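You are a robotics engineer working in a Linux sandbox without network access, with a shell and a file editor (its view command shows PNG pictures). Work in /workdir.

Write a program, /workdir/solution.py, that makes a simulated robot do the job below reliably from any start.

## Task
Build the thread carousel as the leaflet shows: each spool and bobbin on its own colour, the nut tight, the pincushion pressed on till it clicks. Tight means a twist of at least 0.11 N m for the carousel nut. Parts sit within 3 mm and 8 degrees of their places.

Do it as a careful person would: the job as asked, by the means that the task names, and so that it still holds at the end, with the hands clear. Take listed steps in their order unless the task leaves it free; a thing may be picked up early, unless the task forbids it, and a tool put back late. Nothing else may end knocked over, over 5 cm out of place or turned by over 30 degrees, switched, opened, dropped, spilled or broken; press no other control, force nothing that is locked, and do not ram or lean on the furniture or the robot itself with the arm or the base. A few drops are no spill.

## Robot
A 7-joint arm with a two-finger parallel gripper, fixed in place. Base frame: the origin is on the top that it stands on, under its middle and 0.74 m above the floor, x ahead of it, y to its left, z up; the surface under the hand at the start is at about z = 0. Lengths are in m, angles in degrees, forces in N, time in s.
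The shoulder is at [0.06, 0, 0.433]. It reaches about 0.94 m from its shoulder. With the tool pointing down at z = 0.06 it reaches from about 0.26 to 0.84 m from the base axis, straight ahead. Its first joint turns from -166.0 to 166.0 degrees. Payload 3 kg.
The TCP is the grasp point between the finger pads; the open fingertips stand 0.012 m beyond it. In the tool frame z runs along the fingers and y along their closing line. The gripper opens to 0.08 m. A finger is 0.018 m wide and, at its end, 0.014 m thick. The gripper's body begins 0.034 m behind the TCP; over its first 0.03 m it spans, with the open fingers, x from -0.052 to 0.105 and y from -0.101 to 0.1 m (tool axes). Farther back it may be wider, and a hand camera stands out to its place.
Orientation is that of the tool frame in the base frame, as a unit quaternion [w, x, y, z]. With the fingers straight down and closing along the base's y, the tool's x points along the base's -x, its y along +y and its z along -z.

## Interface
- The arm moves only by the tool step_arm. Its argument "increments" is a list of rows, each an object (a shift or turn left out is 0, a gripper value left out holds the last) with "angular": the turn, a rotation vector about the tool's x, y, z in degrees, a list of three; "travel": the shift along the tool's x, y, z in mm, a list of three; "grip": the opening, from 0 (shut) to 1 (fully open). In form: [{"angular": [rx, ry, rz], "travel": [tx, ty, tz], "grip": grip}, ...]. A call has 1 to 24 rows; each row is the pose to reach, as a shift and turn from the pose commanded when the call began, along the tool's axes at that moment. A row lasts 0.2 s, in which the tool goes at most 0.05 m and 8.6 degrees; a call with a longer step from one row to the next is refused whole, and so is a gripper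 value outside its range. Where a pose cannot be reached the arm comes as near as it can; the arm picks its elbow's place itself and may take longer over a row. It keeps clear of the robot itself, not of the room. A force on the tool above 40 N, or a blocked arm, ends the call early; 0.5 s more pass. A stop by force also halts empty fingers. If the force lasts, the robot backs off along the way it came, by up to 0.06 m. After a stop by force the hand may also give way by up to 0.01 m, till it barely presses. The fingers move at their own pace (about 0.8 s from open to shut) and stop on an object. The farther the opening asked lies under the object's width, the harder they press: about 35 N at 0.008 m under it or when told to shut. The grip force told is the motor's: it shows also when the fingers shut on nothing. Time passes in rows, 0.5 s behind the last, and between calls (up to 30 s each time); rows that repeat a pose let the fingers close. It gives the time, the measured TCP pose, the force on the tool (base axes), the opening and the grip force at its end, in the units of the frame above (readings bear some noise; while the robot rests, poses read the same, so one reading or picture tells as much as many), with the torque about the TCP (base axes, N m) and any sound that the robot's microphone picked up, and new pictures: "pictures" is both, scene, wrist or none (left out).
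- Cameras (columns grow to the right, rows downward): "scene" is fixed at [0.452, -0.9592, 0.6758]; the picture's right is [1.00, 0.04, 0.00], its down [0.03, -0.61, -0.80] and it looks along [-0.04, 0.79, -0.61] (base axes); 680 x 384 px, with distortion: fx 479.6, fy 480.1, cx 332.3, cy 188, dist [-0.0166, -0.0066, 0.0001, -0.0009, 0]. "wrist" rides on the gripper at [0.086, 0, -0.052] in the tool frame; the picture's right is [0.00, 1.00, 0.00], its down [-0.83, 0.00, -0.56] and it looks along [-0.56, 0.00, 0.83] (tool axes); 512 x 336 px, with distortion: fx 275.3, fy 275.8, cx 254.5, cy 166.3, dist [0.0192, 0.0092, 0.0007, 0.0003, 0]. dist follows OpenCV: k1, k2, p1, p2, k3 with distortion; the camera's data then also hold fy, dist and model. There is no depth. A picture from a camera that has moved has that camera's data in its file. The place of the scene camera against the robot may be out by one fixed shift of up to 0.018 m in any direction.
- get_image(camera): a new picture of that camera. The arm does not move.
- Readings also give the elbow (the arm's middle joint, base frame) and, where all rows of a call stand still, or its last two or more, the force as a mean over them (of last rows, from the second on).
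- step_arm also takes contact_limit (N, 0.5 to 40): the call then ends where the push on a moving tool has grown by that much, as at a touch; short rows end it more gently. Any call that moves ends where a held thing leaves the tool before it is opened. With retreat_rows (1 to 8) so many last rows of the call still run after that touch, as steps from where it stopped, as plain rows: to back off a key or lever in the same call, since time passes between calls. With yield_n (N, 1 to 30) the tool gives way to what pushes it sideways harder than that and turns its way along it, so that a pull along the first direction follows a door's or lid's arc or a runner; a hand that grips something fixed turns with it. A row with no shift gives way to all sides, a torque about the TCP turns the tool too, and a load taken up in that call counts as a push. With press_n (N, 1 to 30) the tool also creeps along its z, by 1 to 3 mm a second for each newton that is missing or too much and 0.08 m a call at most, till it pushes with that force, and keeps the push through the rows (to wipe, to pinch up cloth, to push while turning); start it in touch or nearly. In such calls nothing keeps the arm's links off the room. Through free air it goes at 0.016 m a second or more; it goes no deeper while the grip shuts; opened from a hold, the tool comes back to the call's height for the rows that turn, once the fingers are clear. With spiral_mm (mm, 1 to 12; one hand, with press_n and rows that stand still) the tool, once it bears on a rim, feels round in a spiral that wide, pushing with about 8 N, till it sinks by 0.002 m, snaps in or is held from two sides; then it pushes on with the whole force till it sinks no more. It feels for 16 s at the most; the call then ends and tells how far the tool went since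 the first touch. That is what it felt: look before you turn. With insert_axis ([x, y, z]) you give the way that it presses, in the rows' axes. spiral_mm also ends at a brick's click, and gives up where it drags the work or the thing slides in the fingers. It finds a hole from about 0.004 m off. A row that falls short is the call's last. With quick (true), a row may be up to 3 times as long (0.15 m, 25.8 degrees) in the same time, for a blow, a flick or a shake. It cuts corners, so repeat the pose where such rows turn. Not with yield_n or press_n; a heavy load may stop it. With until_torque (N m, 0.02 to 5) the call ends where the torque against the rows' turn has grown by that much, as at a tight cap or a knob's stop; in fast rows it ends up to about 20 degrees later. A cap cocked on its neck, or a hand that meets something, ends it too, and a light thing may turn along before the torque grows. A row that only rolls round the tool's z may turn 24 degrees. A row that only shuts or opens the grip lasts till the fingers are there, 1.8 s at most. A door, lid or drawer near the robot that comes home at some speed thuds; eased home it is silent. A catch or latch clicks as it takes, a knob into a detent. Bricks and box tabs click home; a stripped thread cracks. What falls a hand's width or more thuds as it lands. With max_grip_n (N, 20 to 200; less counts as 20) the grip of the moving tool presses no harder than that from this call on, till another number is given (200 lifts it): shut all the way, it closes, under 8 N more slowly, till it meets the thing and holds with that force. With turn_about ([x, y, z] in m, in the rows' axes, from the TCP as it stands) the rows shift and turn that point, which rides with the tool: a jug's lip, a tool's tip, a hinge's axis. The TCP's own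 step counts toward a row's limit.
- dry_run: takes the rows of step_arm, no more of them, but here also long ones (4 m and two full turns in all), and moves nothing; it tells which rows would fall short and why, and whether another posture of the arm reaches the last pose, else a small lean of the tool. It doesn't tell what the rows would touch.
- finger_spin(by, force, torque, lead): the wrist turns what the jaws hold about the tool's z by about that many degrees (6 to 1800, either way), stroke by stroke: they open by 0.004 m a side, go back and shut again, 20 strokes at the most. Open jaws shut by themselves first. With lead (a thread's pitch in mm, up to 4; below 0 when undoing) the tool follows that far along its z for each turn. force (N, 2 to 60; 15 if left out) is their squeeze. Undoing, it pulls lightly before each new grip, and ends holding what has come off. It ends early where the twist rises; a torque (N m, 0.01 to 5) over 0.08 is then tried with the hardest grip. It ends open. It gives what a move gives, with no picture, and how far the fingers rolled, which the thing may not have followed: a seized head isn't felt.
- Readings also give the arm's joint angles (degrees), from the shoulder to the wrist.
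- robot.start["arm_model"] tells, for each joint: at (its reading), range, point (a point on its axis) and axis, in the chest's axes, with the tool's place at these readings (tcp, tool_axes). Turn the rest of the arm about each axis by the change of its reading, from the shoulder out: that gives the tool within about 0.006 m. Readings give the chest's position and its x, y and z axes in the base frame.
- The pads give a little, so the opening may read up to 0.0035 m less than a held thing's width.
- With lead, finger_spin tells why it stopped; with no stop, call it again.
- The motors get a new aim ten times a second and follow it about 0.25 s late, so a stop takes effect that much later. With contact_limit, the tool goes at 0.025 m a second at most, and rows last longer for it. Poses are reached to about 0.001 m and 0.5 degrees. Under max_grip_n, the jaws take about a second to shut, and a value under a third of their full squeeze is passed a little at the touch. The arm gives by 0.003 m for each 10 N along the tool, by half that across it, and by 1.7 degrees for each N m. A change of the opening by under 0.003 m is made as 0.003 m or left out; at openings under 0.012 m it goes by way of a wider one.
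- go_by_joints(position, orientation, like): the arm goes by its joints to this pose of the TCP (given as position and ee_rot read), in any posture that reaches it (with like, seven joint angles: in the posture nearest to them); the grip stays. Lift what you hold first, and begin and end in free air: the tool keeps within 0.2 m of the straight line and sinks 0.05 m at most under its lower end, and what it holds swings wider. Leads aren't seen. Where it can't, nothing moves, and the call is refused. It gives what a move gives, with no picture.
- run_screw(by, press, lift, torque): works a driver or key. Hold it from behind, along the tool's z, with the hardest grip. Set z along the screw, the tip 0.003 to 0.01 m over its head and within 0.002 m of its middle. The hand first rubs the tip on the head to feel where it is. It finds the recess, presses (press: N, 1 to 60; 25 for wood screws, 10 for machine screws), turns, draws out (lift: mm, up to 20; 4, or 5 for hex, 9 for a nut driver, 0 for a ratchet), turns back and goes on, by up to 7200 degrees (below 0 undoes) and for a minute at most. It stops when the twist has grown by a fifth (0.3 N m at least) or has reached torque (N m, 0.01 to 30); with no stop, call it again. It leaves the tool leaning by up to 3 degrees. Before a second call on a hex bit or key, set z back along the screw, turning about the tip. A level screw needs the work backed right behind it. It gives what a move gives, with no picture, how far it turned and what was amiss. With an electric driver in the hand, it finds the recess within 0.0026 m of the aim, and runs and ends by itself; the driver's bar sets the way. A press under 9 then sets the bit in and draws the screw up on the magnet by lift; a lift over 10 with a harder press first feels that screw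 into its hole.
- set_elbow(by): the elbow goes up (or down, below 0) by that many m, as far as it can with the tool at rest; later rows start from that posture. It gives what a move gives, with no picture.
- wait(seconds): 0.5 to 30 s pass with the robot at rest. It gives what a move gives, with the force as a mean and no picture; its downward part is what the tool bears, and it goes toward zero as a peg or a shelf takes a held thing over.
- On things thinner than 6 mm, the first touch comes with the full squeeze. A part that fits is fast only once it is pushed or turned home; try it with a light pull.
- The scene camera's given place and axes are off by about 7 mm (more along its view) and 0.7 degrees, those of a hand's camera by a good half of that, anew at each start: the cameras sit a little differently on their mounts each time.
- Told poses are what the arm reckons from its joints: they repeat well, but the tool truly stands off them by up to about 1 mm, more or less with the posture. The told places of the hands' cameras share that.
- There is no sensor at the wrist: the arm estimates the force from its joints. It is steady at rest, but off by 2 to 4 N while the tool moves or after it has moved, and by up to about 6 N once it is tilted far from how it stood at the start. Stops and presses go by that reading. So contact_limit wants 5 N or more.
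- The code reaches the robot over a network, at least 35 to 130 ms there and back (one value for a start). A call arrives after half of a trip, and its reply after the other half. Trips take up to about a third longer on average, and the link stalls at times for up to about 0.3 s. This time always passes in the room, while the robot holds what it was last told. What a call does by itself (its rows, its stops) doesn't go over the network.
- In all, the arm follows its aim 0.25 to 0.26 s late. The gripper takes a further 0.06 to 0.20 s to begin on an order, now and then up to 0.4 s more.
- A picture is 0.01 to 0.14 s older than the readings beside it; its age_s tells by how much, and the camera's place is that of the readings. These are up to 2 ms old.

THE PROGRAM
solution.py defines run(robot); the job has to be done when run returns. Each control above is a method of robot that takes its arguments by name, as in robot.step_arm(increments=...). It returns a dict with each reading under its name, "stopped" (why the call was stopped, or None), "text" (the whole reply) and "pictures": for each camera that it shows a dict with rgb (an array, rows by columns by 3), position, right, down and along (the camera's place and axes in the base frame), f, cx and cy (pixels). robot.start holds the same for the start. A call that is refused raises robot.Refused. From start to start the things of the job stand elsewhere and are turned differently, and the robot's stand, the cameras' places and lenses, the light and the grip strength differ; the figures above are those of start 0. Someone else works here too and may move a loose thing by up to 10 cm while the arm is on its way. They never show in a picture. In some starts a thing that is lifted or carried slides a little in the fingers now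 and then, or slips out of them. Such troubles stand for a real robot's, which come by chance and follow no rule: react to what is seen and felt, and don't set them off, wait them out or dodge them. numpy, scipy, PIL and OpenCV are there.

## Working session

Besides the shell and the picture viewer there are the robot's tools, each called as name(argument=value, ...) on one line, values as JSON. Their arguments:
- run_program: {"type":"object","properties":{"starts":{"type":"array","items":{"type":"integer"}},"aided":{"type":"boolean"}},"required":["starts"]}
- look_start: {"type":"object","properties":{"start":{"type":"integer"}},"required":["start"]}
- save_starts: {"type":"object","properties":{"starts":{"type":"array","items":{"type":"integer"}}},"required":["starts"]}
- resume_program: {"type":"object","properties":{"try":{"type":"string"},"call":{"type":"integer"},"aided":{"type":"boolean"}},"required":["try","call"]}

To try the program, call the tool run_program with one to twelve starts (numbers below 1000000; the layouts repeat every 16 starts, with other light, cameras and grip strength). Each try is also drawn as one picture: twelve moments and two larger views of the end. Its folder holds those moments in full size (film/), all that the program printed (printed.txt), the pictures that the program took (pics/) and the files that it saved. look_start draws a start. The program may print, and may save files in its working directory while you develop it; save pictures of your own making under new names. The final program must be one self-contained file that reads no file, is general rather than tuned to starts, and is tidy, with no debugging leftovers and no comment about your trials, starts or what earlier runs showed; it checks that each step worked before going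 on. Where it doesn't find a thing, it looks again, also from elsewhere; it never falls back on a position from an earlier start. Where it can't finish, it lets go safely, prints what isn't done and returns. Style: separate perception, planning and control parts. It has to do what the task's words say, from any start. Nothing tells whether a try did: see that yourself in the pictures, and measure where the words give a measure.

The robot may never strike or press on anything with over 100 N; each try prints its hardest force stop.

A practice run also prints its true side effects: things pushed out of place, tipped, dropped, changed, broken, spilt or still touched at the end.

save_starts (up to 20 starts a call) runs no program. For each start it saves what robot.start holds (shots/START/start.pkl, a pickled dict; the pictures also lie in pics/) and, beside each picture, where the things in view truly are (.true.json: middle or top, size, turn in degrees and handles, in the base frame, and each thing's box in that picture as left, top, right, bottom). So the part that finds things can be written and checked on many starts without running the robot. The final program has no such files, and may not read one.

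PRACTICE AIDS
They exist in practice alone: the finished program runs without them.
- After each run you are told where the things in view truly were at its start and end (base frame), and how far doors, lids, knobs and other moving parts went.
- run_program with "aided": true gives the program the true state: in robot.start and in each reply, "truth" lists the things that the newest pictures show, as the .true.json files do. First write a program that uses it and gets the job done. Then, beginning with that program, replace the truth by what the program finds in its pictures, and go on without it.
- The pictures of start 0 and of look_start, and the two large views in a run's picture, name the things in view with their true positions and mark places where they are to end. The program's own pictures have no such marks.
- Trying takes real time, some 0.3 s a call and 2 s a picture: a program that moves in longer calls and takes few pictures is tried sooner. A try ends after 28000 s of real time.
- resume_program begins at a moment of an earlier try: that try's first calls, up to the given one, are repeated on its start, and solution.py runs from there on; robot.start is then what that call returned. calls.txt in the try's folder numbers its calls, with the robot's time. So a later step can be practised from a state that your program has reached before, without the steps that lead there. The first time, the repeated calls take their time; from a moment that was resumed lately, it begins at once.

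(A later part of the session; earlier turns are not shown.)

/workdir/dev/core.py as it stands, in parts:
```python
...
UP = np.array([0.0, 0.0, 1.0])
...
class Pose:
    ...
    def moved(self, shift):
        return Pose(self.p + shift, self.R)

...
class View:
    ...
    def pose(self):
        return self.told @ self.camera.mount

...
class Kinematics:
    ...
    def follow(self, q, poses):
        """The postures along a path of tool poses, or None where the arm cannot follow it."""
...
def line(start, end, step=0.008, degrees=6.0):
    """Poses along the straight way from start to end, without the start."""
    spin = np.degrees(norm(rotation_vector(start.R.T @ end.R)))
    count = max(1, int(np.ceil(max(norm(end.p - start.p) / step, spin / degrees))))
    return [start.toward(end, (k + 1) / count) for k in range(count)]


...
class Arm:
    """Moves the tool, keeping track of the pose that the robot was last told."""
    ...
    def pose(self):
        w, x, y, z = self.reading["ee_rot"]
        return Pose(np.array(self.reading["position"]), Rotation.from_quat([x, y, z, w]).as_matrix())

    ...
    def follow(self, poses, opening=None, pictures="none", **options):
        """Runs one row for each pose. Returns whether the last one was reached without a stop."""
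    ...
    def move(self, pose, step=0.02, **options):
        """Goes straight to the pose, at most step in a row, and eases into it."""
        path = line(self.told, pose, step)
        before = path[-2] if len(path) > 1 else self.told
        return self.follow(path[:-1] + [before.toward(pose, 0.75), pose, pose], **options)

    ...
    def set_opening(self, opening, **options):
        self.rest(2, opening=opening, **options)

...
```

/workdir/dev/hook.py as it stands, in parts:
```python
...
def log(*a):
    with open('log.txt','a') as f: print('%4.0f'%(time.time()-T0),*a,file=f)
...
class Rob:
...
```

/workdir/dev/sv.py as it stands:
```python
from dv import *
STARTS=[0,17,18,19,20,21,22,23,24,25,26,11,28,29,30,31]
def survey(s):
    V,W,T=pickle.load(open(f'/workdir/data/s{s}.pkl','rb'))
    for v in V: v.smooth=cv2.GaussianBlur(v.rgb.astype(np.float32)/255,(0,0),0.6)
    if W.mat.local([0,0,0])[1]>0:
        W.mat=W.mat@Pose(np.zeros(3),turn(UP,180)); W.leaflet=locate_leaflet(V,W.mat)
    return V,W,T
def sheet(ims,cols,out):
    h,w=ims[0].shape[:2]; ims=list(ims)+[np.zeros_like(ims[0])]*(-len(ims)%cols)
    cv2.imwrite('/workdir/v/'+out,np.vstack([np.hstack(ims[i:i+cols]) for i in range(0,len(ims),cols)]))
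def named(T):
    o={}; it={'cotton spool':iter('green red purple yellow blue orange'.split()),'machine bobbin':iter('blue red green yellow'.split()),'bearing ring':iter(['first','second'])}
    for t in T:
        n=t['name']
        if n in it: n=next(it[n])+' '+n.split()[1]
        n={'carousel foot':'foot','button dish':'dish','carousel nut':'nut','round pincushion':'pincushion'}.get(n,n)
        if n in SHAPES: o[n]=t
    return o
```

resume_program(try="016_start0", call=494, aided=true)

```text
start 0: the program ran to its end; ended at 1114 s after 42 calls; force stops 0; side effects: none; picture: runs/018_start0/film.png
truly, at the start (base frame, m): carousel foot middle [0.472, -0.191, 0.085], turned -45.0 degrees; bearing ring middle [0.457, -0.341, 0.012], turned 150.0 degrees; bearing ring middle [0.5, -0.407, 0.011], turned -33.0 degrees; large tier middle [0.639, -0.265, 0.039], turned -45.0 degrees; cotton spool middle [0.228, -0.122, 0.029], turned 33.0 degrees; cotton spool middle [0.314, -0.181, 0.029], turned -49.0 degrees; cotton spool middle [0.306, -0.113, 0.029], turned -10.0 degrees; cotton spool middle [0.358, -0.135, 0.029], turned 167.0 degrees; cotton spool middle [0.309, 0.073, 0.029], turned 114.0 degrees; cotton spool middle [0.531, -0.105, 0.029], turned -69.0 degrees; small tier middle [0.429, 0.054, 0.026], turned 134.0 degrees; machine bobbin middle [0.65, -0.483, 0.018], turned 47.0 degrees; machine bobbin middle [0.478, -0.377, 0.014], turned 94.0 degrees; machine bobbin middle [0.686, -0.362, 0.014], turned -142.0 degrees; machine bobbin middle [0.729, -0.446, 0.009], turned -7.0 degrees; button dish middle [0.398, -0.284, 0.014], turned -44.0 degrees
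truly, at the end (base frame, m): carousel foot middle [0.472, -0.191, 0.085], turned -45.0 degrees; large tier middle [0.472, -0.191, 0.063], turned 2.0 degrees; cotton spool middle [0.47, -0.136, 0.061], turned 164.0 degrees; cotton spool middle [0.474, -0.246, 0.061], turned 43.0 degrees; cotton spool middle [0.425, -0.22, 0.061], turned -167.0 degrees; cotton spool middle [0.518, -0.162, 0.061], turned 48.0 degrees; cotton spool middle [0.423, -0.165, 0.061], turned -74.0 degrees; cotton spool middle [0.52, -0.217, 0.061], turned 43.0 degrees; small tier middle [0.472, -0.191, 0.12], turned -57.0 degrees; machine bobbin middle [0.452, -0.16, 0.116], turned -47.0 degrees; machine bobbin middle [0.442, -0.21, 0.116], turned 67.0 degrees; machine bobbin middle [0.503, -0.171, 0.116], turned 149.0 degrees; machine bobbin middle [0.492, -0.22, 0.116], turned -170.0 degrees; button dish middle [0.472, -0.191, 0.144], turned 77.0 degrees; carousel nut middle [0.472, -0.191, 0.166], turned 5.0 degrees; round pincushion middle [0.472, -0.191, 0.192], turned -46.0 degrees
```

```bash
cd /workdir && cat runs/018*/log.txt | cut -c1-220; cat runs/018*/printed.txt
```

```text
 179  carrier True p0.00 e0.00 s0.0 yaw 2.5 err [ 0.3 -0.1  0. ]
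 179  seated True p0.90 e0.68 s3.7 off [0.  0.2 1.4] err [0.3 0.  0.4] #499
 179 True
 184  inspect pincushion [ 819.4 -326.7   28.1] tilt 0 err [-0.6 -0.7  0.1]
 184 -19.999999999979998
 184  pick psi -20 c0.2(y-20 p-20 r0 o63)
 186  confirm [-0.3  0.5 -0.2] [-0.9 -0.2 -0.1] #508
 192  in hand [2.4 0.2 6.6] told [-0.  -0.1  0.2] d [ 0.9  0.2 -0.3] psi -23.2 y -0.1 p0.75 e0.55 s1.6 o49.3 err [-1.7  0.2 -0.1] #510
 197  in hand [2.4 0.2 6.6] told [-0.3 -0.3 -0.2] d [0.  0.  0.1] psi -23.0 y -0.1 p0.84 e0.63 s1.6 o49.3 err [ 1.2 -0.8  0.5] #516
 197  carrier True p0.00 e0.00 s0.0 yaw 2.5 err [ 0.3 -0.1  0. ]
 199  in hand [2.4 0.2 6.6] told [-0.3 -0.4 -0.1] d [ 0.  0. -0.] psi -22.9 y -0.1 p0.82 e0.64 s1.6 o49.3 err [ 1.4 -1.1  1.1] #518
 199  carrier True p0.00 e0.00 s0.0 yaw 2.5 err [ 0.3 -0.1  0. ]
 199  aimed, last miss [ 0.   0.1 -0.1] #518
 199 aimed #518
 203    #519 step_arm stopped: stopped in row 5: the force on the tool changed by as much as was aske heard: None F [-0.4, -2.9, 1.0] 
 203 down #519 above home 12.1 told 12.1 F [-0.4, -2.9, 1.0] o 0.0493 [([0.472, -0.191, 0.166], 0), ([0.471, -0.19, 0.201], 3)]
 208 push #520 above home 11.6 told 10.6 F [0.3, -3.5, 1.8] o 0.0493 [([0.472, -0.191, 0.166], 0), ([0.472, -0.19, 0.201], 3)]
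 213 push #521 above home 10.2 told 9.1 F [2.7, -3.9, 3.1] o 0.0493 [([0.472, -0.191, 0.166], 0), ([0.472, -0.191, 0.199], 3)]
 219 push #522 above home 9.3 told 7.6 F [2.6, -4.9, 3.6] o 0.0493 [([0.472, -0.191, 0.166], 0), ([0.472, -0.191, 0.198], 2)]
 225 push #523 above home 6.7 told 6.1 F [2.4, -5.5, 0.2] o 0.0493 [([0.472, -0.191, 0.166], 0), ([0.472, -0.191, 0.196], 1)]
 231 push #524 above home 5.5 told 4.6 F [2.3, -4.7, -0.2] o 0.0493 [([0.472, -0.191, 0.166], 0), ([0.472, -0.191, 0.195], 1)]
 237 push #525 above home 3.3 told 3.1 F [2.9, -3.3, 1.4] o 0.0493 [([0.472, -0.191, 0.166], 0), ([0.472, -0.191, 0.192], 1)]
 242 push #526 above home 3.0 told 1.6 F [0.8, -2.7, 5.3] o 0.0493 [([0.472, -0.191, 0.166], 0), ([0.472, -0.191, 0.192], 0)]
 248 push #527 above home 2.9 told 0.1 F [-1.5, -1.6, 8.5] o 0.0493 [([0.472, -0.191, 0.166], 0), ([0.472, -0.191, 0.192], 0)]
 250  let go at [ 472.9 -191.9  192.6] F [0.4, -3.2, 0.8] #528
 253 end #531 above home 42.8 told 43.1 F [0.1, -2.8, -0.4] o 0.0653 [([0.472, -0.191, 0.166], 0), ([0.472, -0.191, 0.192], 0)]
 256  carrier True p0.00 e0.00 s0.0 yaw 2.5 err [ 0.3 -0.1  0. ]
 256  seated True p0.80 e0.76 s3.9 off [-0.8  0.4  2.1] err [-0.5  0.3 -0.2] #536
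 256 True
```

```bash
cd /workdir && cat > solution.py <<'E'
import sys; sys.path.insert(0,'/workdir/dev')
from hook import *
def run(robot):
    r=Rob(robot); r.n=527; a=Arm(r)
    def state(t):
        n=[x for x in r.truth if 'nut' in x['name'] or 'pinc' in x['name']]
        log(t,'z %.1f'%(1e3*a.pose.p[2]),'told %.1f'%(1e3*a.told.p[2]),'F',a.reading['ft_force'],'o',a.opening,[(x['centre'],x['tilt']) for x in n])
    for k in range(10):
        a.follow(line(a.told,a.told.moved(-.001*UP),.0005)+[a.told.moved(-.001*UP)]*2,pictures='scene'); state('push')
        if a.reading['ft_force'][2]>30: break
    a.move(a.told.moved(.008*UP),.002,pictures='scene'); state('up')
    a.follow(line(a.told,a.told.moved(.004*UP),.0005),contact_limit=5,pictures='scene'); state('pull')
    a.set_opening(.066); a.move(a.told.moved(.04*UP),pictures='both'); state('end')
E
```

```text
(no output)
```

resume_program(try="018_start0", call=527, aided=true)

```text
start 0: the program ran to its end; ended at 1123 s after 13 calls; force stops 0; side effects: none; picture: runs/019_start0/film.png
truly, at the start (base frame, m): carousel foot middle [0.472, -0.191, 0.085], turned -45.0 degrees; bearing ring middle [0.457, -0.341, 0.012], turned 150.0 degrees; bearing ring middle [0.5, -0.407, 0.011], turned -33.0 degrees; large tier middle [0.639, -0.265, 0.039], turned -45.0 degrees; cotton spool middle [0.228, -0.122, 0.029], turned 33.0 degrees; cotton spool middle [0.314, -0.181, 0.029], turned -49.0 degrees; cotton spool middle [0.306, -0.113, 0.029], turned -10.0 degrees; cotton spool middle [0.358, -0.135, 0.029], turned 167.0 degrees; cotton spool middle [0.309, 0.073, 0.029], turned 114.0 degrees; cotton spool middle [0.531, -0.105, 0.029], turned -69.0 degrees; small tier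 middle [0.429, 0.054, 0.026], turned 134.0 degrees; machine bobbin middle [0.65, -0.483, 0.018], turned 47.0 degrees; machine bobbin middle [0.478, -0.377, 0.014], turned 94.0 degrees; machine bobbin middle [0.686, -0.362, 0.014], turned -142.0 degrees; machine bobbin middle [0.729, -0.446, 0.009], turned -7.0 degrees; button dish middle [0.398, -0.284, 0.014], turned -44.0 degrees
truly, at the end (base frame, m): carousel foot middle [0.473, -0.191, 0.085], turned -45.0 degrees; large tier middle [0.472, -0.191, 0.063], turned 2.0 degrees; cotton spool middle [0.474, -0.246, 0.061], turned 43.0 degrees; cotton spool middle [0.425, -0.22, 0.061], turned -167.0 degrees; cotton spool middle [0.519, -0.162, 0.061], turned 48.0 degrees; cotton spool middle [0.424, -0.165, 0.061], turned -74.0 degrees; cotton spool middle [0.521, -0.217, 0.061], turned 43.0 degrees; small tier middle [0.473, -0.191, 0.12], turned -57.0 degrees; machine bobbin middle [0.442, -0.21, 0.116], turned 67.0 degrees; machine bobbin middle [0.503, -0.171, 0.116], turned 149.0 degrees; machine bobbin middle [0.492, -0.22, 0.116], turned -170.0 degrees; button dish middle [0.473, -0.191, 0.144], turned 76.0 degrees; carousel nut middle [0.473, -0.191, 0.166], turned 5.0 degrees; round pincushion middle [0.473, -0.191, 0.191], turned -47.0 degrees; carousel project board middle [0.487, -0.177, 0.013], turned -45.0 degrees; leaflet middle [0.671, 0.059, 0.133], turned -45.0 degrees
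```

```bash
cd /workdir && cat runs/019*/log.txt | cut -c1-220; cat runs/019*/printed.txt
```

```text
 226 push z 199.7 told 198.7 F [-0.4, -3.2, 10.4] o 0.0493 [([0.472, -0.191, 0.166], 0), ([0.472, -0.191, 0.192], 0)]
 230 push z 199.6 told 197.7 F [-1.1, -1.5, 13.5] o 0.0493 [([0.472, -0.191, 0.166], 0), ([0.472, -0.191, 0.192], 0)]
 234 push z 199.6 told 196.7 F [-2.0, -2.8, 16.1] o 0.0493 [([0.472, -0.191, 0.166], 0), ([0.473, -0.191, 0.192], 0)]
 238 push z 199.2 told 195.7 F [-3.1, -2.3, 18.8] o 0.0493 [([0.472, -0.191, 0.166], 0), ([0.473, -0.191, 0.192], 0)]
 243    #532 step_arm stopped:  heard: snap F [-3.5, -1.5, 19.9] 
 243 push z 198.3 told 194.7 F [-3.5, -1.5, 19.9] o 0.0493 [([0.472, -0.191, 0.166], 0), ([0.472, -0.191, 0.191], 0)]
 248 push z 198.3 told 193.7 F [-4.5, -1.0, 22.7] o 0.0493 [([0.472, -0.191, 0.166], 0), ([0.472, -0.191, 0.191], 0)]
 253 push z 198.3 told 192.7 F [-5.6, -0.4, 25.7] o 0.0493 [([0.472, -0.191, 0.166], 0), ([0.473, -0.191, 0.191], 0)]
 257 push z 198.2 told 191.7 F [-6.7, 0.1, 28.5] o 0.0493 [([0.473, -0.191, 0.166], 0), ([0.473, -0.191, 0.191], 0)]
 261 push z 198.2 told 190.7 F [-7.7, 0.8, 31.4] o 0.0493 [([0.473, -0.191, 0.166], 0), ([0.473, -0.191, 0.191], 0)]
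 265 up z 198.2 told 198.7 F [0.5, -3.4, 8.2] o 0.0493 [([0.473, -0.191, 0.166], 0), ([0.473, -0.191, 0.191], 0)]
 271    #538 step_arm stopped: stopped in row 9: the force on the tool changed by as much as was aske heard: None F [2.7, -2.3, -0.8] 
 271 pull z 198.3 told 198.3 F [2.7, -2.3, -0.8] o 0.0493 [([0.473, -0.191, 0.166], 0), ([0.472, -0.191, 0.191], 0)]
 274 end z 238.0 told 238.3 F [0.4, -2.8, -1.0] o 0.0662 [([0.473, -0.191, 0.166], 0), ([0.473, -0.191, 0.191], 0)]
```

```bash
cd /workdir && cd dev && export OMP_NUM_THREADS=1 OPENBLAS_NUM_THREADS=1 && timeout 570 python3 plan.py | cut -c1-900
```

```text
0 20s first ring psi28 c1.0(y63 p-0)->c1.3(y-30 p28) | green spool psi45 c0.1(y-80 p45)->c0.3(y-120 p45) | second ring psi28 c1.8(y-40 p28)->c1.5(y-30 p28) | yellow bobbin psi45 c0.1(y132 p17)->c1.6(y60 p45) | blue bobbin psi90 c0.2(y138 p0)->c0.8(y152 p90)
17 27s early | nut CANNOT BE TAKEN blocker None | yellow spool psi-45 c0.4(y-92 p45)->c1.1(y-60 p-45) | green bobbin psi70 c0.1(y91 p-20)->c1.6(y140 p70) | blue bobbin psi90 c0.2(y-93 p-0)->c1.0(y-104 p90) | nut CANNOT BE TAKEN blocker None | nut FAILED
18 30s first ring CANNOT BE TAKEN blocker None | first ring FAILED | early | red bobbin CANNOT BE TAKEN blocker None | green spool psi-45 c0.2(y-128 p45)->c0.3(y59 p-45) | second ring psi-20 c1.4(y-180 p-20)->c1.4(y159 p-20) | red bobbin CANNOT BE TAKEN blocker None | red bobbin FAILED | yellow bobbin psi36 c0.1(y-100 p36)->c1.6(y59 p36) | stage nut psi105 c0.4(y-134 p15)->c5.8(y15 p48) tilt 57
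19 22s red spool psi36 c0.2(y-50 p36)->c0.0(y-40 p36) | yellow bobbin psi90 c1.2(y-135 p0)->c1.2(y-175 p90) | blue bobbin psi-36 c0.3(y25 p-10)->c1.2(y120 p-36) | stage pincushion psi45 c0.2(y134 p28)->c0.8(y15 p45) tilt 0
20 20s early | second ring CANNOT BE TAKEN blocker None | purple spool psi-36 c0.2(y120 p-36)->c0.2(y120 p-36) | second ring CANNOT BE TAKEN blocker None | second ring FAILED | red bobbin psi0 c1.3(y-72 p-1)->c1.3(y170 p-0) | yellow bobbin psi28 c0.6(y130 p28)->c1.3(y60 p28)
21 19s first ring psi36 c0.4(y-10 p36)->c1.0(y20 p36) | yellow spool psi-45 c0.4(y-83 p45)->c1.1(y-10 p-45) | purple spool psi63 c0.3(y89 p-28)->c0.2(y-60 p63) | red bobbin psi28 c0.5(y180 p28)->c1.1(y20 p28)
22 22s first ring psi36 c1.3(y73 p15)->c1.0(y29 p36) | early | yellow bobbin CANNOT BE TAKEN blocker None | yellow spool psi-36 c0.1(y-160 p-36)->c0.4(y-11 p-36) | green spool psi-55 c0.2(y86 p35)->c1.0(y-11 p-55) | yellow bobbin CANNOT BE TAKEN blocker None | yellow bobbin FAILED
23 24s red spool psi45 c0.1(y10 p45)->c0.0(y30 p45) | purple spool psi45 c0.0(y20 p45)->c0.4(y-60 p45) | red bobbin psi63 c0.1(y91 p-21)->c1.2(y0 p63) | green bobbin psi-36 c0.1(y90 p8)->c1.8(y-20 p-36)
24 22s first ring psi36 c0.0(y60 p36)->c1.0(y30 p36) | early | stage nut psi36 c2.0(y-140 p36)->c1.1(y-45 p36) tilt 0 | red spool psi-45 c0.7(y-91 p45)->c0.1(y170 p-45) | green spool psi-55 c0.1(y84 p35)->c0.8(y-20 p-55) | red bobbin psi28 c1.2(y-70 p28)->c1.1(y30 p28) | yellow bobbin psi55 c1.7(y105 p25)->c1.2(y70 p55) | green bobbin psi36 c1.2(y-171 p32)->c1.6(y150 p36) | blue bobbin psi28 c1.0(y-100 p28)->c1.2(y-60 p28)
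25 21s yellow spool psi-45 c0.4(y-95 p45)->c0.9(y-60 p-45) | purple spool psi55 c0.0(y0 p55)->c0.3(y-60 p55) | yellow bobbin psi63 c0.1(y94 p-21)->c1.2(y50 p63) | green bobbin psi-20 c1.7(y90 p-20)->c1.7(y-10 p-20) | stage blue bobbin psi55 c2.5(y-170 p14)->c1.2(y60 p52) tilt 3
26 27s first ring psi20 c0.9(y-20 p27)->c1.2(y30 p20) | early | nut CANNOT BE TAKEN blocker None | yellow spool psi45 c0.8(y20 p45)->c0.2(y130 p45) | green spool psi-55 c0.2(y88 p34)->c1.1(y-10 p-55) | red bobbin psi-45 c0.1(y95 p-13)->c1.5(y-150 p-45) | green bobbin psi-10 c1.1(y116 p-13)->c1.0(y30 p-10) | nut CANNOT BE TAKEN blocker None | nut FAILED
11 42s foot NO SPOT | first ring psi36 c0.1(y108 p36)->c1.0(y67 p34) | yellow spool psi-45 c0.3(y-173 p45)->c0.1(y-54 p-49) | second ring psi36 c0.0(y69 p36)->c1.0(y67 p34) | red bobbin psi90 c0.0(y-172 p0)->c0.8(y1 p84) | green bobbin psi36 c0.2(y40 p36)->c1.5(y149 p41) | stage blue bobbin psi-36 c0.1(y-7 p-10)->c0.3(y-120 p-28) tilt 8
28 26s red spool psi-28 c1.5(y180 p-28)->c0.0(y-160 p-28) | stage yellow spool psi180 c1.3(y170 p-30)->c6.6(y-0 p0) tilt 90 | yellow spool psi-55 c0.1(y90 p35)->c0.7(y-20 p-55) | red bobbin psi36 c0.5(y-170 p36)->c1.2(y20 p36) | green bobbin psi36 c0.1(y-179 p5)->c2.1(y150 p36) | stage pincushion psi45 c0.4(y-165 p25)->c0.2(y45 p45) tilt 0
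29 21s early | blue bobbin CANNOT BE TAKEN blocker None | early | nut CANNOT BE TAKEN blocker None | red spool psi36 c0.2(y30 p36)->c0.0(y40 p36) | blue bobbin CANNOT BE TAKEN blocker None | blue bobbin FAILED | nut CANNOT BE TAKEN blocker None | nut FAILED
30 18s first ring psi36 c0.1(y-0 p36)->c1.0(y30 p36) | yellow bobbin psi45 c0.1(y-169 p11)->c1.5(y60 p45) | blue bobbin psi90 c1.4(y90 p7)->c1.2(y-164 p90) | nut psi10 c3.0(y-150 p10)->c0.0(y30 p10)
31 24s stage foot psi0 c0.0(y-50 p0)->c1.0(y-45 p0) tilt 0 | first ring psi28 c1.3(y79 p10)->c1.3(y30 p28) | red spool psi36 c0.7(y25 p37)->c0.0(y40 p36) | green spool psi-55 c1.0(y-91 p35)->c0.9(y-20 p-55) | second ring psi36 c0.1(y-37 p36)->c1.0(y30 p36) | green bobbin psi0 c1.9(y90 p0)->c0.7(y-0 p0)
```

```bash
cd /workdir && wc -l src/* dev/*.py && cat build.sh
```

```text
   107 src/00_head.py
   189 src/10_shapes.py
    83 src/20_view.py
   145 src/25_fit.py
    87 src/30_board.py
   282 src/35_find.py
   101 src/40_kin.py
   287 src/45_world.py
   282 src/50_grasp.py
    84 src/60_ctrl.py
   129 src/70_cell.py
   124 src/75_survey.py
   140 src/80_handle.py
    81 src/90_job.py
    30 dev/base.py
    89 dev/bundle.py
  2136 dev/core.py
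     4 dev/cs.py
    18 dev/det.py
    12 dev/dv.py
    11 dev/first.py
    67 dev/hook.py
     8 dev/ih.py
    11 dev/leaf.py
    12 dev/leaf2.py
    22 dev/leaf3.py
    17 dev/m1.py
    10 dev/m2.py
    10 dev/m3.py
    39 dev/m4.py
    15 dev/m5.py
    32 dev/m6.py
    15 dev/m7.py
     6 dev/m8.py
    97 dev/meas.py
    13 dev/mont.py
    36 dev/nutfit.py
    32 dev/plan.py
     8 dev/plate.py
    24 dev/plate2.py
     9 dev/show.py
     8 dev/show2.py
    26 dev/stats.py
    19 dev/sv.py
    23 dev/t1.py
    15 dev/why.py
  4995 total
#!/bin/bash
cd /workdir; cat src/*.py | cat -s | python3 -c "
import sys,re
s=sys.stdin.read()
s=re.sub(r'\n+(?=(# ====+\n# \w|class |def |@dataclass))', '\n\n\n', s)
s=re.sub(r'(@\w+)\n+(?=class|def)', r'\1\n', s)
open('/workdir/dev/core.py','w').write(s.rstrip()+'\n')"
```

```bash
cd /workdir && cat src/00_head.py src/10_shapes.py src/20_view.py
```

```text
"""Builds the thread carousel shown on the leaflet.

Perception fits solid models of the parts to the wrist camera's pictures.
Planning chooses grasps and hand poses that the arm reaches and that keep
clear of everything seen. Control moves the arm and feels for contact. The
job at the end of the file takes the leaflet's steps in order and checks each.

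Lengths are in metres and angles in degrees unless a name says otherwise.
"""
from copy import copy
from dataclasses import dataclass, field

import cv2
import numpy as np
from scipy.linalg import block_diag
from scipy.sparse.csgraph import dijkstra
from scipy.spatial.transform import Rotation

MM = 0.001
UP = np.array([0.0, 0.0, 1.0])


# =============================================================================
# Geometry
# =============================================================================

def unit(v):
    v = np.asarray(v, float)
    return v / (np.linalg.norm(v, axis=-1, keepdims=True) + 1e-12)


def norm(v):
    return float(np.linalg.norm(v))


def wrap(angle):
    return (angle + 180.0) % 360.0 - 180.0


def heading(v):
    return float(np.degrees(np.arctan2(v[1], v[0])))


def level(angle):
    """The horizontal unit vector with this heading."""
    return np.array([np.cos(np.radians(angle)), np.sin(np.radians(angle)), 0.0])


def angle_between(a, b):
    return float(np.degrees(np.arccos(np.clip(unit(a) @ unit(b), -1.0, 1.0))))


def rotation(vector):
    """The matrix of a rotation vector in radians."""
    return cv2.Rodrigues(np.asarray(vector, float))[0]


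def rotation_vector(matrix):
    return Rotation.from_matrix(matrix).as_rotvec()


def turn(axis, angle):
    return rotation(unit(axis) * np.radians(angle))


def swing(a, b):
    """The smallest rotation that takes direction a to direction b."""
    axis = np.cross(a, b)
    if norm(axis) < 1e-9:
        axis = np.cross(a, [0.6, 0.8, 0.0] if abs(a[2]) > 0.5 else UP)
    return turn(axis, angle_between(a, b))


@dataclass
class Pose:
    p: np.ndarray
    R: np.ndarray = field(default_factory=lambda: np.eye(3))

    def __matmul__(self, other):
        return Pose(self.p + self.R @ other.p, self.R @ other.R)

    @property
    def axis(self):
        return self.R[:, 2]

    def inverse(self):
        return Pose(-self.R.T @ self.p, self.R.T)

    def world(self, points):
        return np.asarray(points) @ self.R.T + self.p

    def local(self, points):
        return (np.asarray(points) - self.p) @ self.R

    def moved(self, shift):
        return Pose(self.p + shift, self.R)

    def toward(self, other, share):
        way = rotation_vector(self.R.T @ other.R)
        return Pose(self.p + share * (other.p - self.p), self.R @ rotation(share * way))


def tool_axes(yaw, pitch=0.0, roll=0.0):
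    """Fingers down, the camera looking along yaw; a positive pitch lifts the camera's side."""
    return (turn(UP, yaw) @ np.diag([-1.0, 1.0, -1.0])
            @ turn([0, 1, 0], pitch) @ turn([1, 0, 0], roll))


# =============================================================================
# The parts
# =============================================================================

class Body:
    """A convex solid of revolution: circles (radius, height) in mm about a vertical axis."""

    def __init__(self, material, circles, at=(0.0, 0.0), weight=1.0):
        self.material, self.weight = material, weight
        self.circles = np.array(circles, float) * MM
        self.at = np.array(at, float) * MM


class Spot:
    """A flat circle in mm on a face that looks up (1) or down (-1): a hole, a rim, a colour dot."""

    def __init__(self, material, radius, height, facing=1, at=(0.0, 0.0), weight=1.0):
        self.material, self.facing, self.weight = material, facing, weight
        self.radius, self.height = radius * MM, height * MM
        self.at = np.array(at, float) * MM


class Shape:
    """A part's model. Heights are given from its underside; its frame sits at half height."""

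    def __init__(self, bodies, spots=(), reversible=False):
        self.bodies, self.spots, self.reversible = bodies, list(spots), reversible
        self.height = max(b.circles[:, 1].max() for b in bodies)
        self.radius = max(b.circles[:, 0].max() for b in bodies)
        self.reach = np.hypot(self.radius, self.height / 2)
        self.pegs = {}
        inner, outer = [], []
        for body in bodies:
            body.circles[:, 1] -= self.height / 2
            body.points = np.vstack([circle(body.at, r, z) for r, z in body.circles])
            for (r0, z0), (r1, z1) in zip(body.circles[:-1], body.circles[1:]):
                inner.append([*body.at, min(r0, r1), z0, z1])
            outer.append([*body.at, body.circles[:, 0].max(), *body.circles[[0, -1], 1]])
        for spot in self.spots:
            spot.height -= self.height / 2
            spot.points = circle(spot.at, spot.radius, spot.height)
        # Rows of (x, y, radius, bottom, top): drums that lie inside the part, and that enclose it.
        self.inner, self.outer = np.array(inner), np.array(outer)
        self.points = np.vstack([b.points for b in bodies])
        self.skin = Skin(self)


class Skin:
    """Points spread over a shape's surface, each with its material and its area along its normal."""

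    def __init__(self, shape):
        spacing = np.sqrt(shape.radius * (shape.radius + shape.height) / 40)
        points, areas, materials = [], [], []
        for body in shape.bodies:
            profile = np.vstack([[0, body.circles[0, 1]], body.circles, [0, body.circles[-1, 1]]])
            for start, end in zip(profile[:-1], profile[1:]):
                count = int(np.ceil(norm(end - start) / spacing))
                wide, rise = (end - start) / count
                for r, z in start + np.outer(np.arange(count) + 0.5, [wide, rise]):
                    n = int(2 * np.pi * r / spacing) + 3
                    ring = circle((0, 0), 1.0, 0.0, n) @ turn(UP, 137.0 * len(points))
                    points.append(r * ring + [*body.at, z])
                    areas.append((rise * ring - wide * UP) * 2 * np.pi * r / n)
                    materials += [body.material] * n
        points, areas, materials = np.vstack(points), np.vstack(areas), np.array(materials, object)
        for spot in shape.spots:
            if spot.material != "rim":
                materials[(np.linalg.norm(points[:, :2] - spot.at, axis=1) < spot.radius)
                          & (np.abs(points[:, 2] - spot.height) < 1.5 * MM)] = spot.material
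        probes = points + 0.3 * MM * unit(areas)
        buried = ((np.linalg.norm(probes[:, None, :2] - shape.inner[:, :2], axis=2) < shape.inner[:, 2])
                  & (probes[:, 2:] > shape.inner[:, 3]) & (probes[:, 2:] < shape.inner[:, 4])).any(1)
        keep = ~buried & (materials != "hole")
        self.points, self.areas, self.materials = points[keep], areas[keep], materials[keep]


def circle(at, radius, height, count=48):
    a = np.linspace(0, 2 * np.pi, count, endpoint=False)
    radius = radius * (1 + (np.pi / count) ** 2 / 3)
    return np.column_stack([at[0] + radius * np.cos(a), at[1] + radius * np.sin(a),
                            np.full(count, height)])


def drum(material, radius, low, high, bevels=(0, 0), **options):
    """A cylinder whose lower and upper edges may be broken."""
    below, above = bevels
    circles = [(radius - below, low), (radius, low + below), (radius, high - above), (radius - above, high)]
    return Body(material, list(dict.fromkeys(circles)), **options)


def spool_shape(colour):
    return Shape([drum("wood", 14.5, 0, 3.7, (0.9, 0)), drum(colour, 13.4, 3.7, 38.3),
                  drum("wood", 14.5, 38.3, 42, (0, 0.9))],
                 [Spot("hole", 3.3, 41.6), Spot("hole", 3.3, 0.4, -1)], reversible=True)


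def bobbin_shape(colour):
    return Shape([drum(colour, 10.25, 0, 1, (0.3, 0)), drum(colour, 9.4, 1, 10.7, weight=0.3),
                  drum(colour, 10.25, 10.7, 11.7, (0, 0.3))],
                 [Spot("hole", 2.8, 11.5), Spot("hole", 2.8, 0.2, -1)], reversible=True)


def tier_shape(radius, height, colours, peg_circle, dot, peg, peg_top):
    plate = 8
    bodies = [drum("wood", radius, 0, plate, (0.5, 0.7)),
              drum("wood", 12.85, plate, height, (0, 0.5), weight=0.5)]
    spots = [Spot("hole", 5.3, height - 0.5, weight=0.5)]
    places = [peg_circle * level(360.0 * k / len(colours))[:2] for k in range(len(colours))]
    for colour, at in zip(colours, places):
        bodies.append(Body("wood", [(peg, plate), (peg, peg_top - 2), (peg - 1, peg_top)], at, 0.5))
        spots.append(Spot(colour, dot, plate, at=at))
    shape = Shape(bodies, spots)
    shape.pegs = {c: np.array([*at, plate - height / 2]) * MM for c, at in zip(colours, places)}
    shape.peg_length = (peg_top - plate) * MM
    return shape


SPOOL_COLOURS = ("red", "orange", "yellow", "green", "blue", "purple")
BOBBIN_COLOURS = ("red", "yellow", "green", "blue")
RING = Shape([drum("brass", 14.9, 0, 8, (0.5, 0.5))], [Spot("hole", 5.4, 7.8), Spot("hole", 5.4, 0.2, -1)],
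             reversible=True)
SHAPES = {
    "foot": Shape([Body("teal", [(61.5, 0), (62, 0.5), (62, 7), (60, 9.5), (12, 16)]),
                   drum("steel", 4.9, 16, 138), Body("steel", [(3.95, 138), (3.95, 152), (3, 154)])]),
    "first ring": RING,
    "second ring": RING,
    "large tier": tier_shape(76, 62, SPOOL_COLOURS, 55, 17.75, 3.0, 34),
    "small tier": tier_shape(52, 36, BOBBIN_COLOURS, 36, 13.25, 2.55, 18),
    "dish": Shape([drum("white", 28, 0, 12, (0.6, 0.6))],
                  [Spot("rim", 24.8, 11.6), Spot("rim", 8.85, 11.5), Spot("hole", 5.0, 11.5)]),
    "nut": Shape([drum("brown", 8, 0, 5.5), drum("brown", 15.05, 5.5, 19.5, (0, 0.5)),
                  Body("brown", [(5.85, 19.5), (5.85, 29), (4.8, 30)])], [Spot("hole", 4.3, 0.1, -1)]),
    "pincushion": Shape([drum("brown", 17.8, 0, 11),
                         Body("red", [(16, 11), (21.5, 15), (24.2, 19.5), (25, 24.5), (24, 29.5),
                                      (21, 34.5), (15.5, 38.3), (8, 40), (3, 40.3)])],
                        [Spot("green", 4.8, 40.3)]),
    **{f"{colour} spool": spool_shape(colour) for colour in SPOOL_COLOURS},
    **{f"{colour} bobbin": bobbin_shape(colour) for colour in BOBBIN_COLOURS},
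}

# The leaflet's steps, what each part goes onto, and the heights on the post above the foot's sole.
SPOOLS = [f"{colour} spool" for colour in SPOOL_COLOURS]
BOBBINS = [f"{colour} bobbin" for colour in BOBBIN_COLOURS]
ORDER = ["foot", "first ring", "large tier", *SPOOLS, "second ring", "small tier", *BOBBINS,
         "dish", "nut", "pincushion"]
CARRIERS = {name: "large tier" if name in SPOOLS else "small tier" if name in BOBBINS else "foot"
            for name in ORDER}
KNOB_TOP = 19.5 * MM
STACK = {"first ring": 16 * MM, "large tier": 24 * MM, "second ring": 86 * MM, "small tier": 94 * MM,
         "dish": 130 * MM, "nut": 142 * MM, "pincushion": 142 * MM + KNOB_TOP}

# The work board and what stands round it, as boxes (x0, x1, y0, y1, z0, z1) in mm.
# The mat's frame lies on the table under its middle, with y toward the leaflet.
MAT = np.array([-350, 350, -150, 150, 0, 8]) * MM
RACK = np.array([98, 322, -121, -87, 8, 18]) * MM
RACK_PINS = [np.array([x - 2, x + 2, -107, -103, 18, 27]) * MM for x in (132, 188, 244, 298)]
WALL = np.array([-1500, 1500, 420, 900, 0, 2000]) * MM
# The leaflet's frame: x along its lower edge, y up the sheet, z out of its face.
LEAFLET = np.array([-210, 210, 0, 303, -6, 0]) * MM
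# Its darkest drawings, as discs (x, y, radius) in mm.
DRAWINGS = [(-151, 52, 8), (-51, 50, 12), (50, 79, 8), (50, 35, 23), (150, 47, 35), (-110, 88, 6),
            (-13, 88, 6), (-171, 112, 10), (-133, 112, 10), (-51, 132, 21), (50, 123, 18),
            (-151, 207, 15), (-51, 205, 20), (50, 220, 22), (150, 220, 24)]
LEAFLET_LEAN = 61.5
LEAFLET_PLACE = np.array([-15, 203, 2]) * MM

# The robot: its plate and trunk in the base frame, the hand in the tool frame.
ROBOT_BODY = np.array([[-200, 146, -132, 216, 67, 101], [-110, 145, -95, 95, 100, 520],
                       [-115, 115, -115, 115, 0, 67]]) * MM
HAND = np.array([[-25, 25, -101, 101, -50, -34], [-32, 32, -104, 104, -105, -50],
                 [-52, -32, -20, 20, -88, -46], [32, 85, -7, 7, -102, -64],
                 [-36, 36, -104, -40, -150, -105], [-15, 15, 40, 104, -125, -105]]) * MM
FINGER = np.array([[-9, 9, 0, 14, -9, 12], [-10.5, 10.5, 3, 22, -22, -9],
                   [-10.5, 10.5, 0, 28, -34, -22]]) * MM
CAMERA = Pose(np.array([86.3, 0, -52]) * MM,
              np.array([[0, -0.8264, -0.5631], [1, 0, 0], [0, -0.5631, 0.8264]]))
CAMERA_CASE = np.array([-16, 16, -14, 14, -27, 0]) * MM
FULL_OPENING = 0.08


def finger_boxes(opening):
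    right = FINGER + np.array([0, 0, 1, 1, 0, 0]) * opening / 2
    return np.vstack([right, right[:, [0, 1, 3, 2, 4, 5]] * [1, 1, -1, -1, 1, 1]])


def corners(box):
    return np.array([[x, y, z] for x in box[:2] for y in box[2:4] for z in box[4:]])


# =============================================================================
# Perception: pictures
# =============================================================================

class Camera:
    """What is learnt about one camera: how it truly sits on its mount, and what it sees as white."""

    def __init__(self):
        self.mount = Pose(np.zeros(3))
        self.white = np.ones(3, np.float32)


class View:
    """One picture with its geometry. For the hand's camera, the tool's pose and opening are given."""

    def __init__(self, picture, camera, tool=None, opening=None):
        self.camera, self.tool = camera, tool
        self.rgb = np.asarray(picture["rgb"])
        self.size = np.array(self.rgb.shape[1::-1])
        u, _, vt = np.linalg.svd(np.column_stack([picture[k] for k in ("right", "down", "along")]))
        self.told = tool @ CAMERA if tool else Pose(np.array(picture["position"], float), u @ vt)
        self.f = np.array([picture["f"], picture.get("fy", picture["f"])])
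        self.centre = np.array([picture["cx"], picture["cy"]])
        self.dist = np.array(picture.get("dist", np.zeros(5)), float)
        self.smooth = cv2.GaussianBlur(self.rgb.astype(np.float32) / 255, (0, 0), 0.6)
        self.cache = {}
        self.open = np.zeros(self.rgb.shape[:2], np.uint8)
        self.open[2:-2, 2:-2] = 1
        if tool:
            for box in finger_boxes(opening):
                outward = [0, 0, 0, 2 * MM, 0, 0] if box[3] > 0 else [0, 0, -2 * MM, 0, 0, 0]
                self.fill(self.open, self.tool.world(corners(box + outward)), 0)

    @property
    def pose(self):
        return self.told @ self.camera.mount

    def project(self, points):
        q = self.pose.local(points)
        xy = q[..., :2] / np.maximum(q[..., 2:], 1e-3)
        x, y = xy[..., 0], xy[..., 1]
        r2 = np.minimum(x * x + y * y, 3.0)
        k1, k2, p1, p2, k3 = self.dist
        bend = np.stack([2 * p1 * x * y + p2 * (r2 + 2 * x * x),
                         2 * p2 * x * y + p1 * (r2 + 2 * y * y)], -1)
        radial = 1 + r2 * (k1 + r2 * (k2 + r2 * k3))
        return np.clip((xy * radial[..., None] + bend) * self.f + self.centre, -1e4, 1e4)

    def rays(self, pixels):
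        xy = cv2.undistortPoints(((np.reshape(pixels, (-1, 1, 2)) - self.centre) / self.f),
                                 np.eye(3), self.dist)[:, 0]
        return unit(np.column_stack([xy, np.ones(len(xy))])) @ self.pose.R.T

    def at_height(self, pixels, z):
        """Where the pixels' rays come down to this height."""
        rays, eye = self.rays(pixels), self.pose.p
        return eye + rays * (z - eye[2]) / np.minimum(rays[:, 2:], -0.05)

    def fill(self, mask, points, value):
        """Paints the outline of a convex thing."""
        points = points[self.pose.local(points)[:, 2] > 0.01]
        if len(points) > 2:
            hull = cv2.convexHull(self.project(points).astype(np.float32))
            cv2.fillConvexPoly(mask, np.int32(hull * 16), value, cv2.LINE_8, 4)

    def shows(self, pixels):
        at = np.clip(np.rint(pixels).astype(int), 0, self.size - 1)
        return self.open[at[..., 1], at[..., 0]] > 0

    def sample(self, image, pixels):
        pixels = np.asarray(pixels, np.float32)
        flat = pixels.reshape(-1, pixels.shape[-2], 2)
        values = cv2.remap(image, flat, None, cv2.INTER_LINEAR, borderMode=cv2.BORDER_REPLICATE)
        return values.reshape(pixels.shape[:-1] + image.shape[2:])

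    def channels(self):
        """Lightness and two colour differences, in which edges are measured."""
        if "channels" not in self.cache:
            mix = np.array([[1 / 3, 1 / 3, 1 / 3], [1, -1, 0], [0.5, 0.5, -1]], np.float32)
            self.cache["channels"] = self.smooth @ mix.T
        return self.cache["channels"]
```

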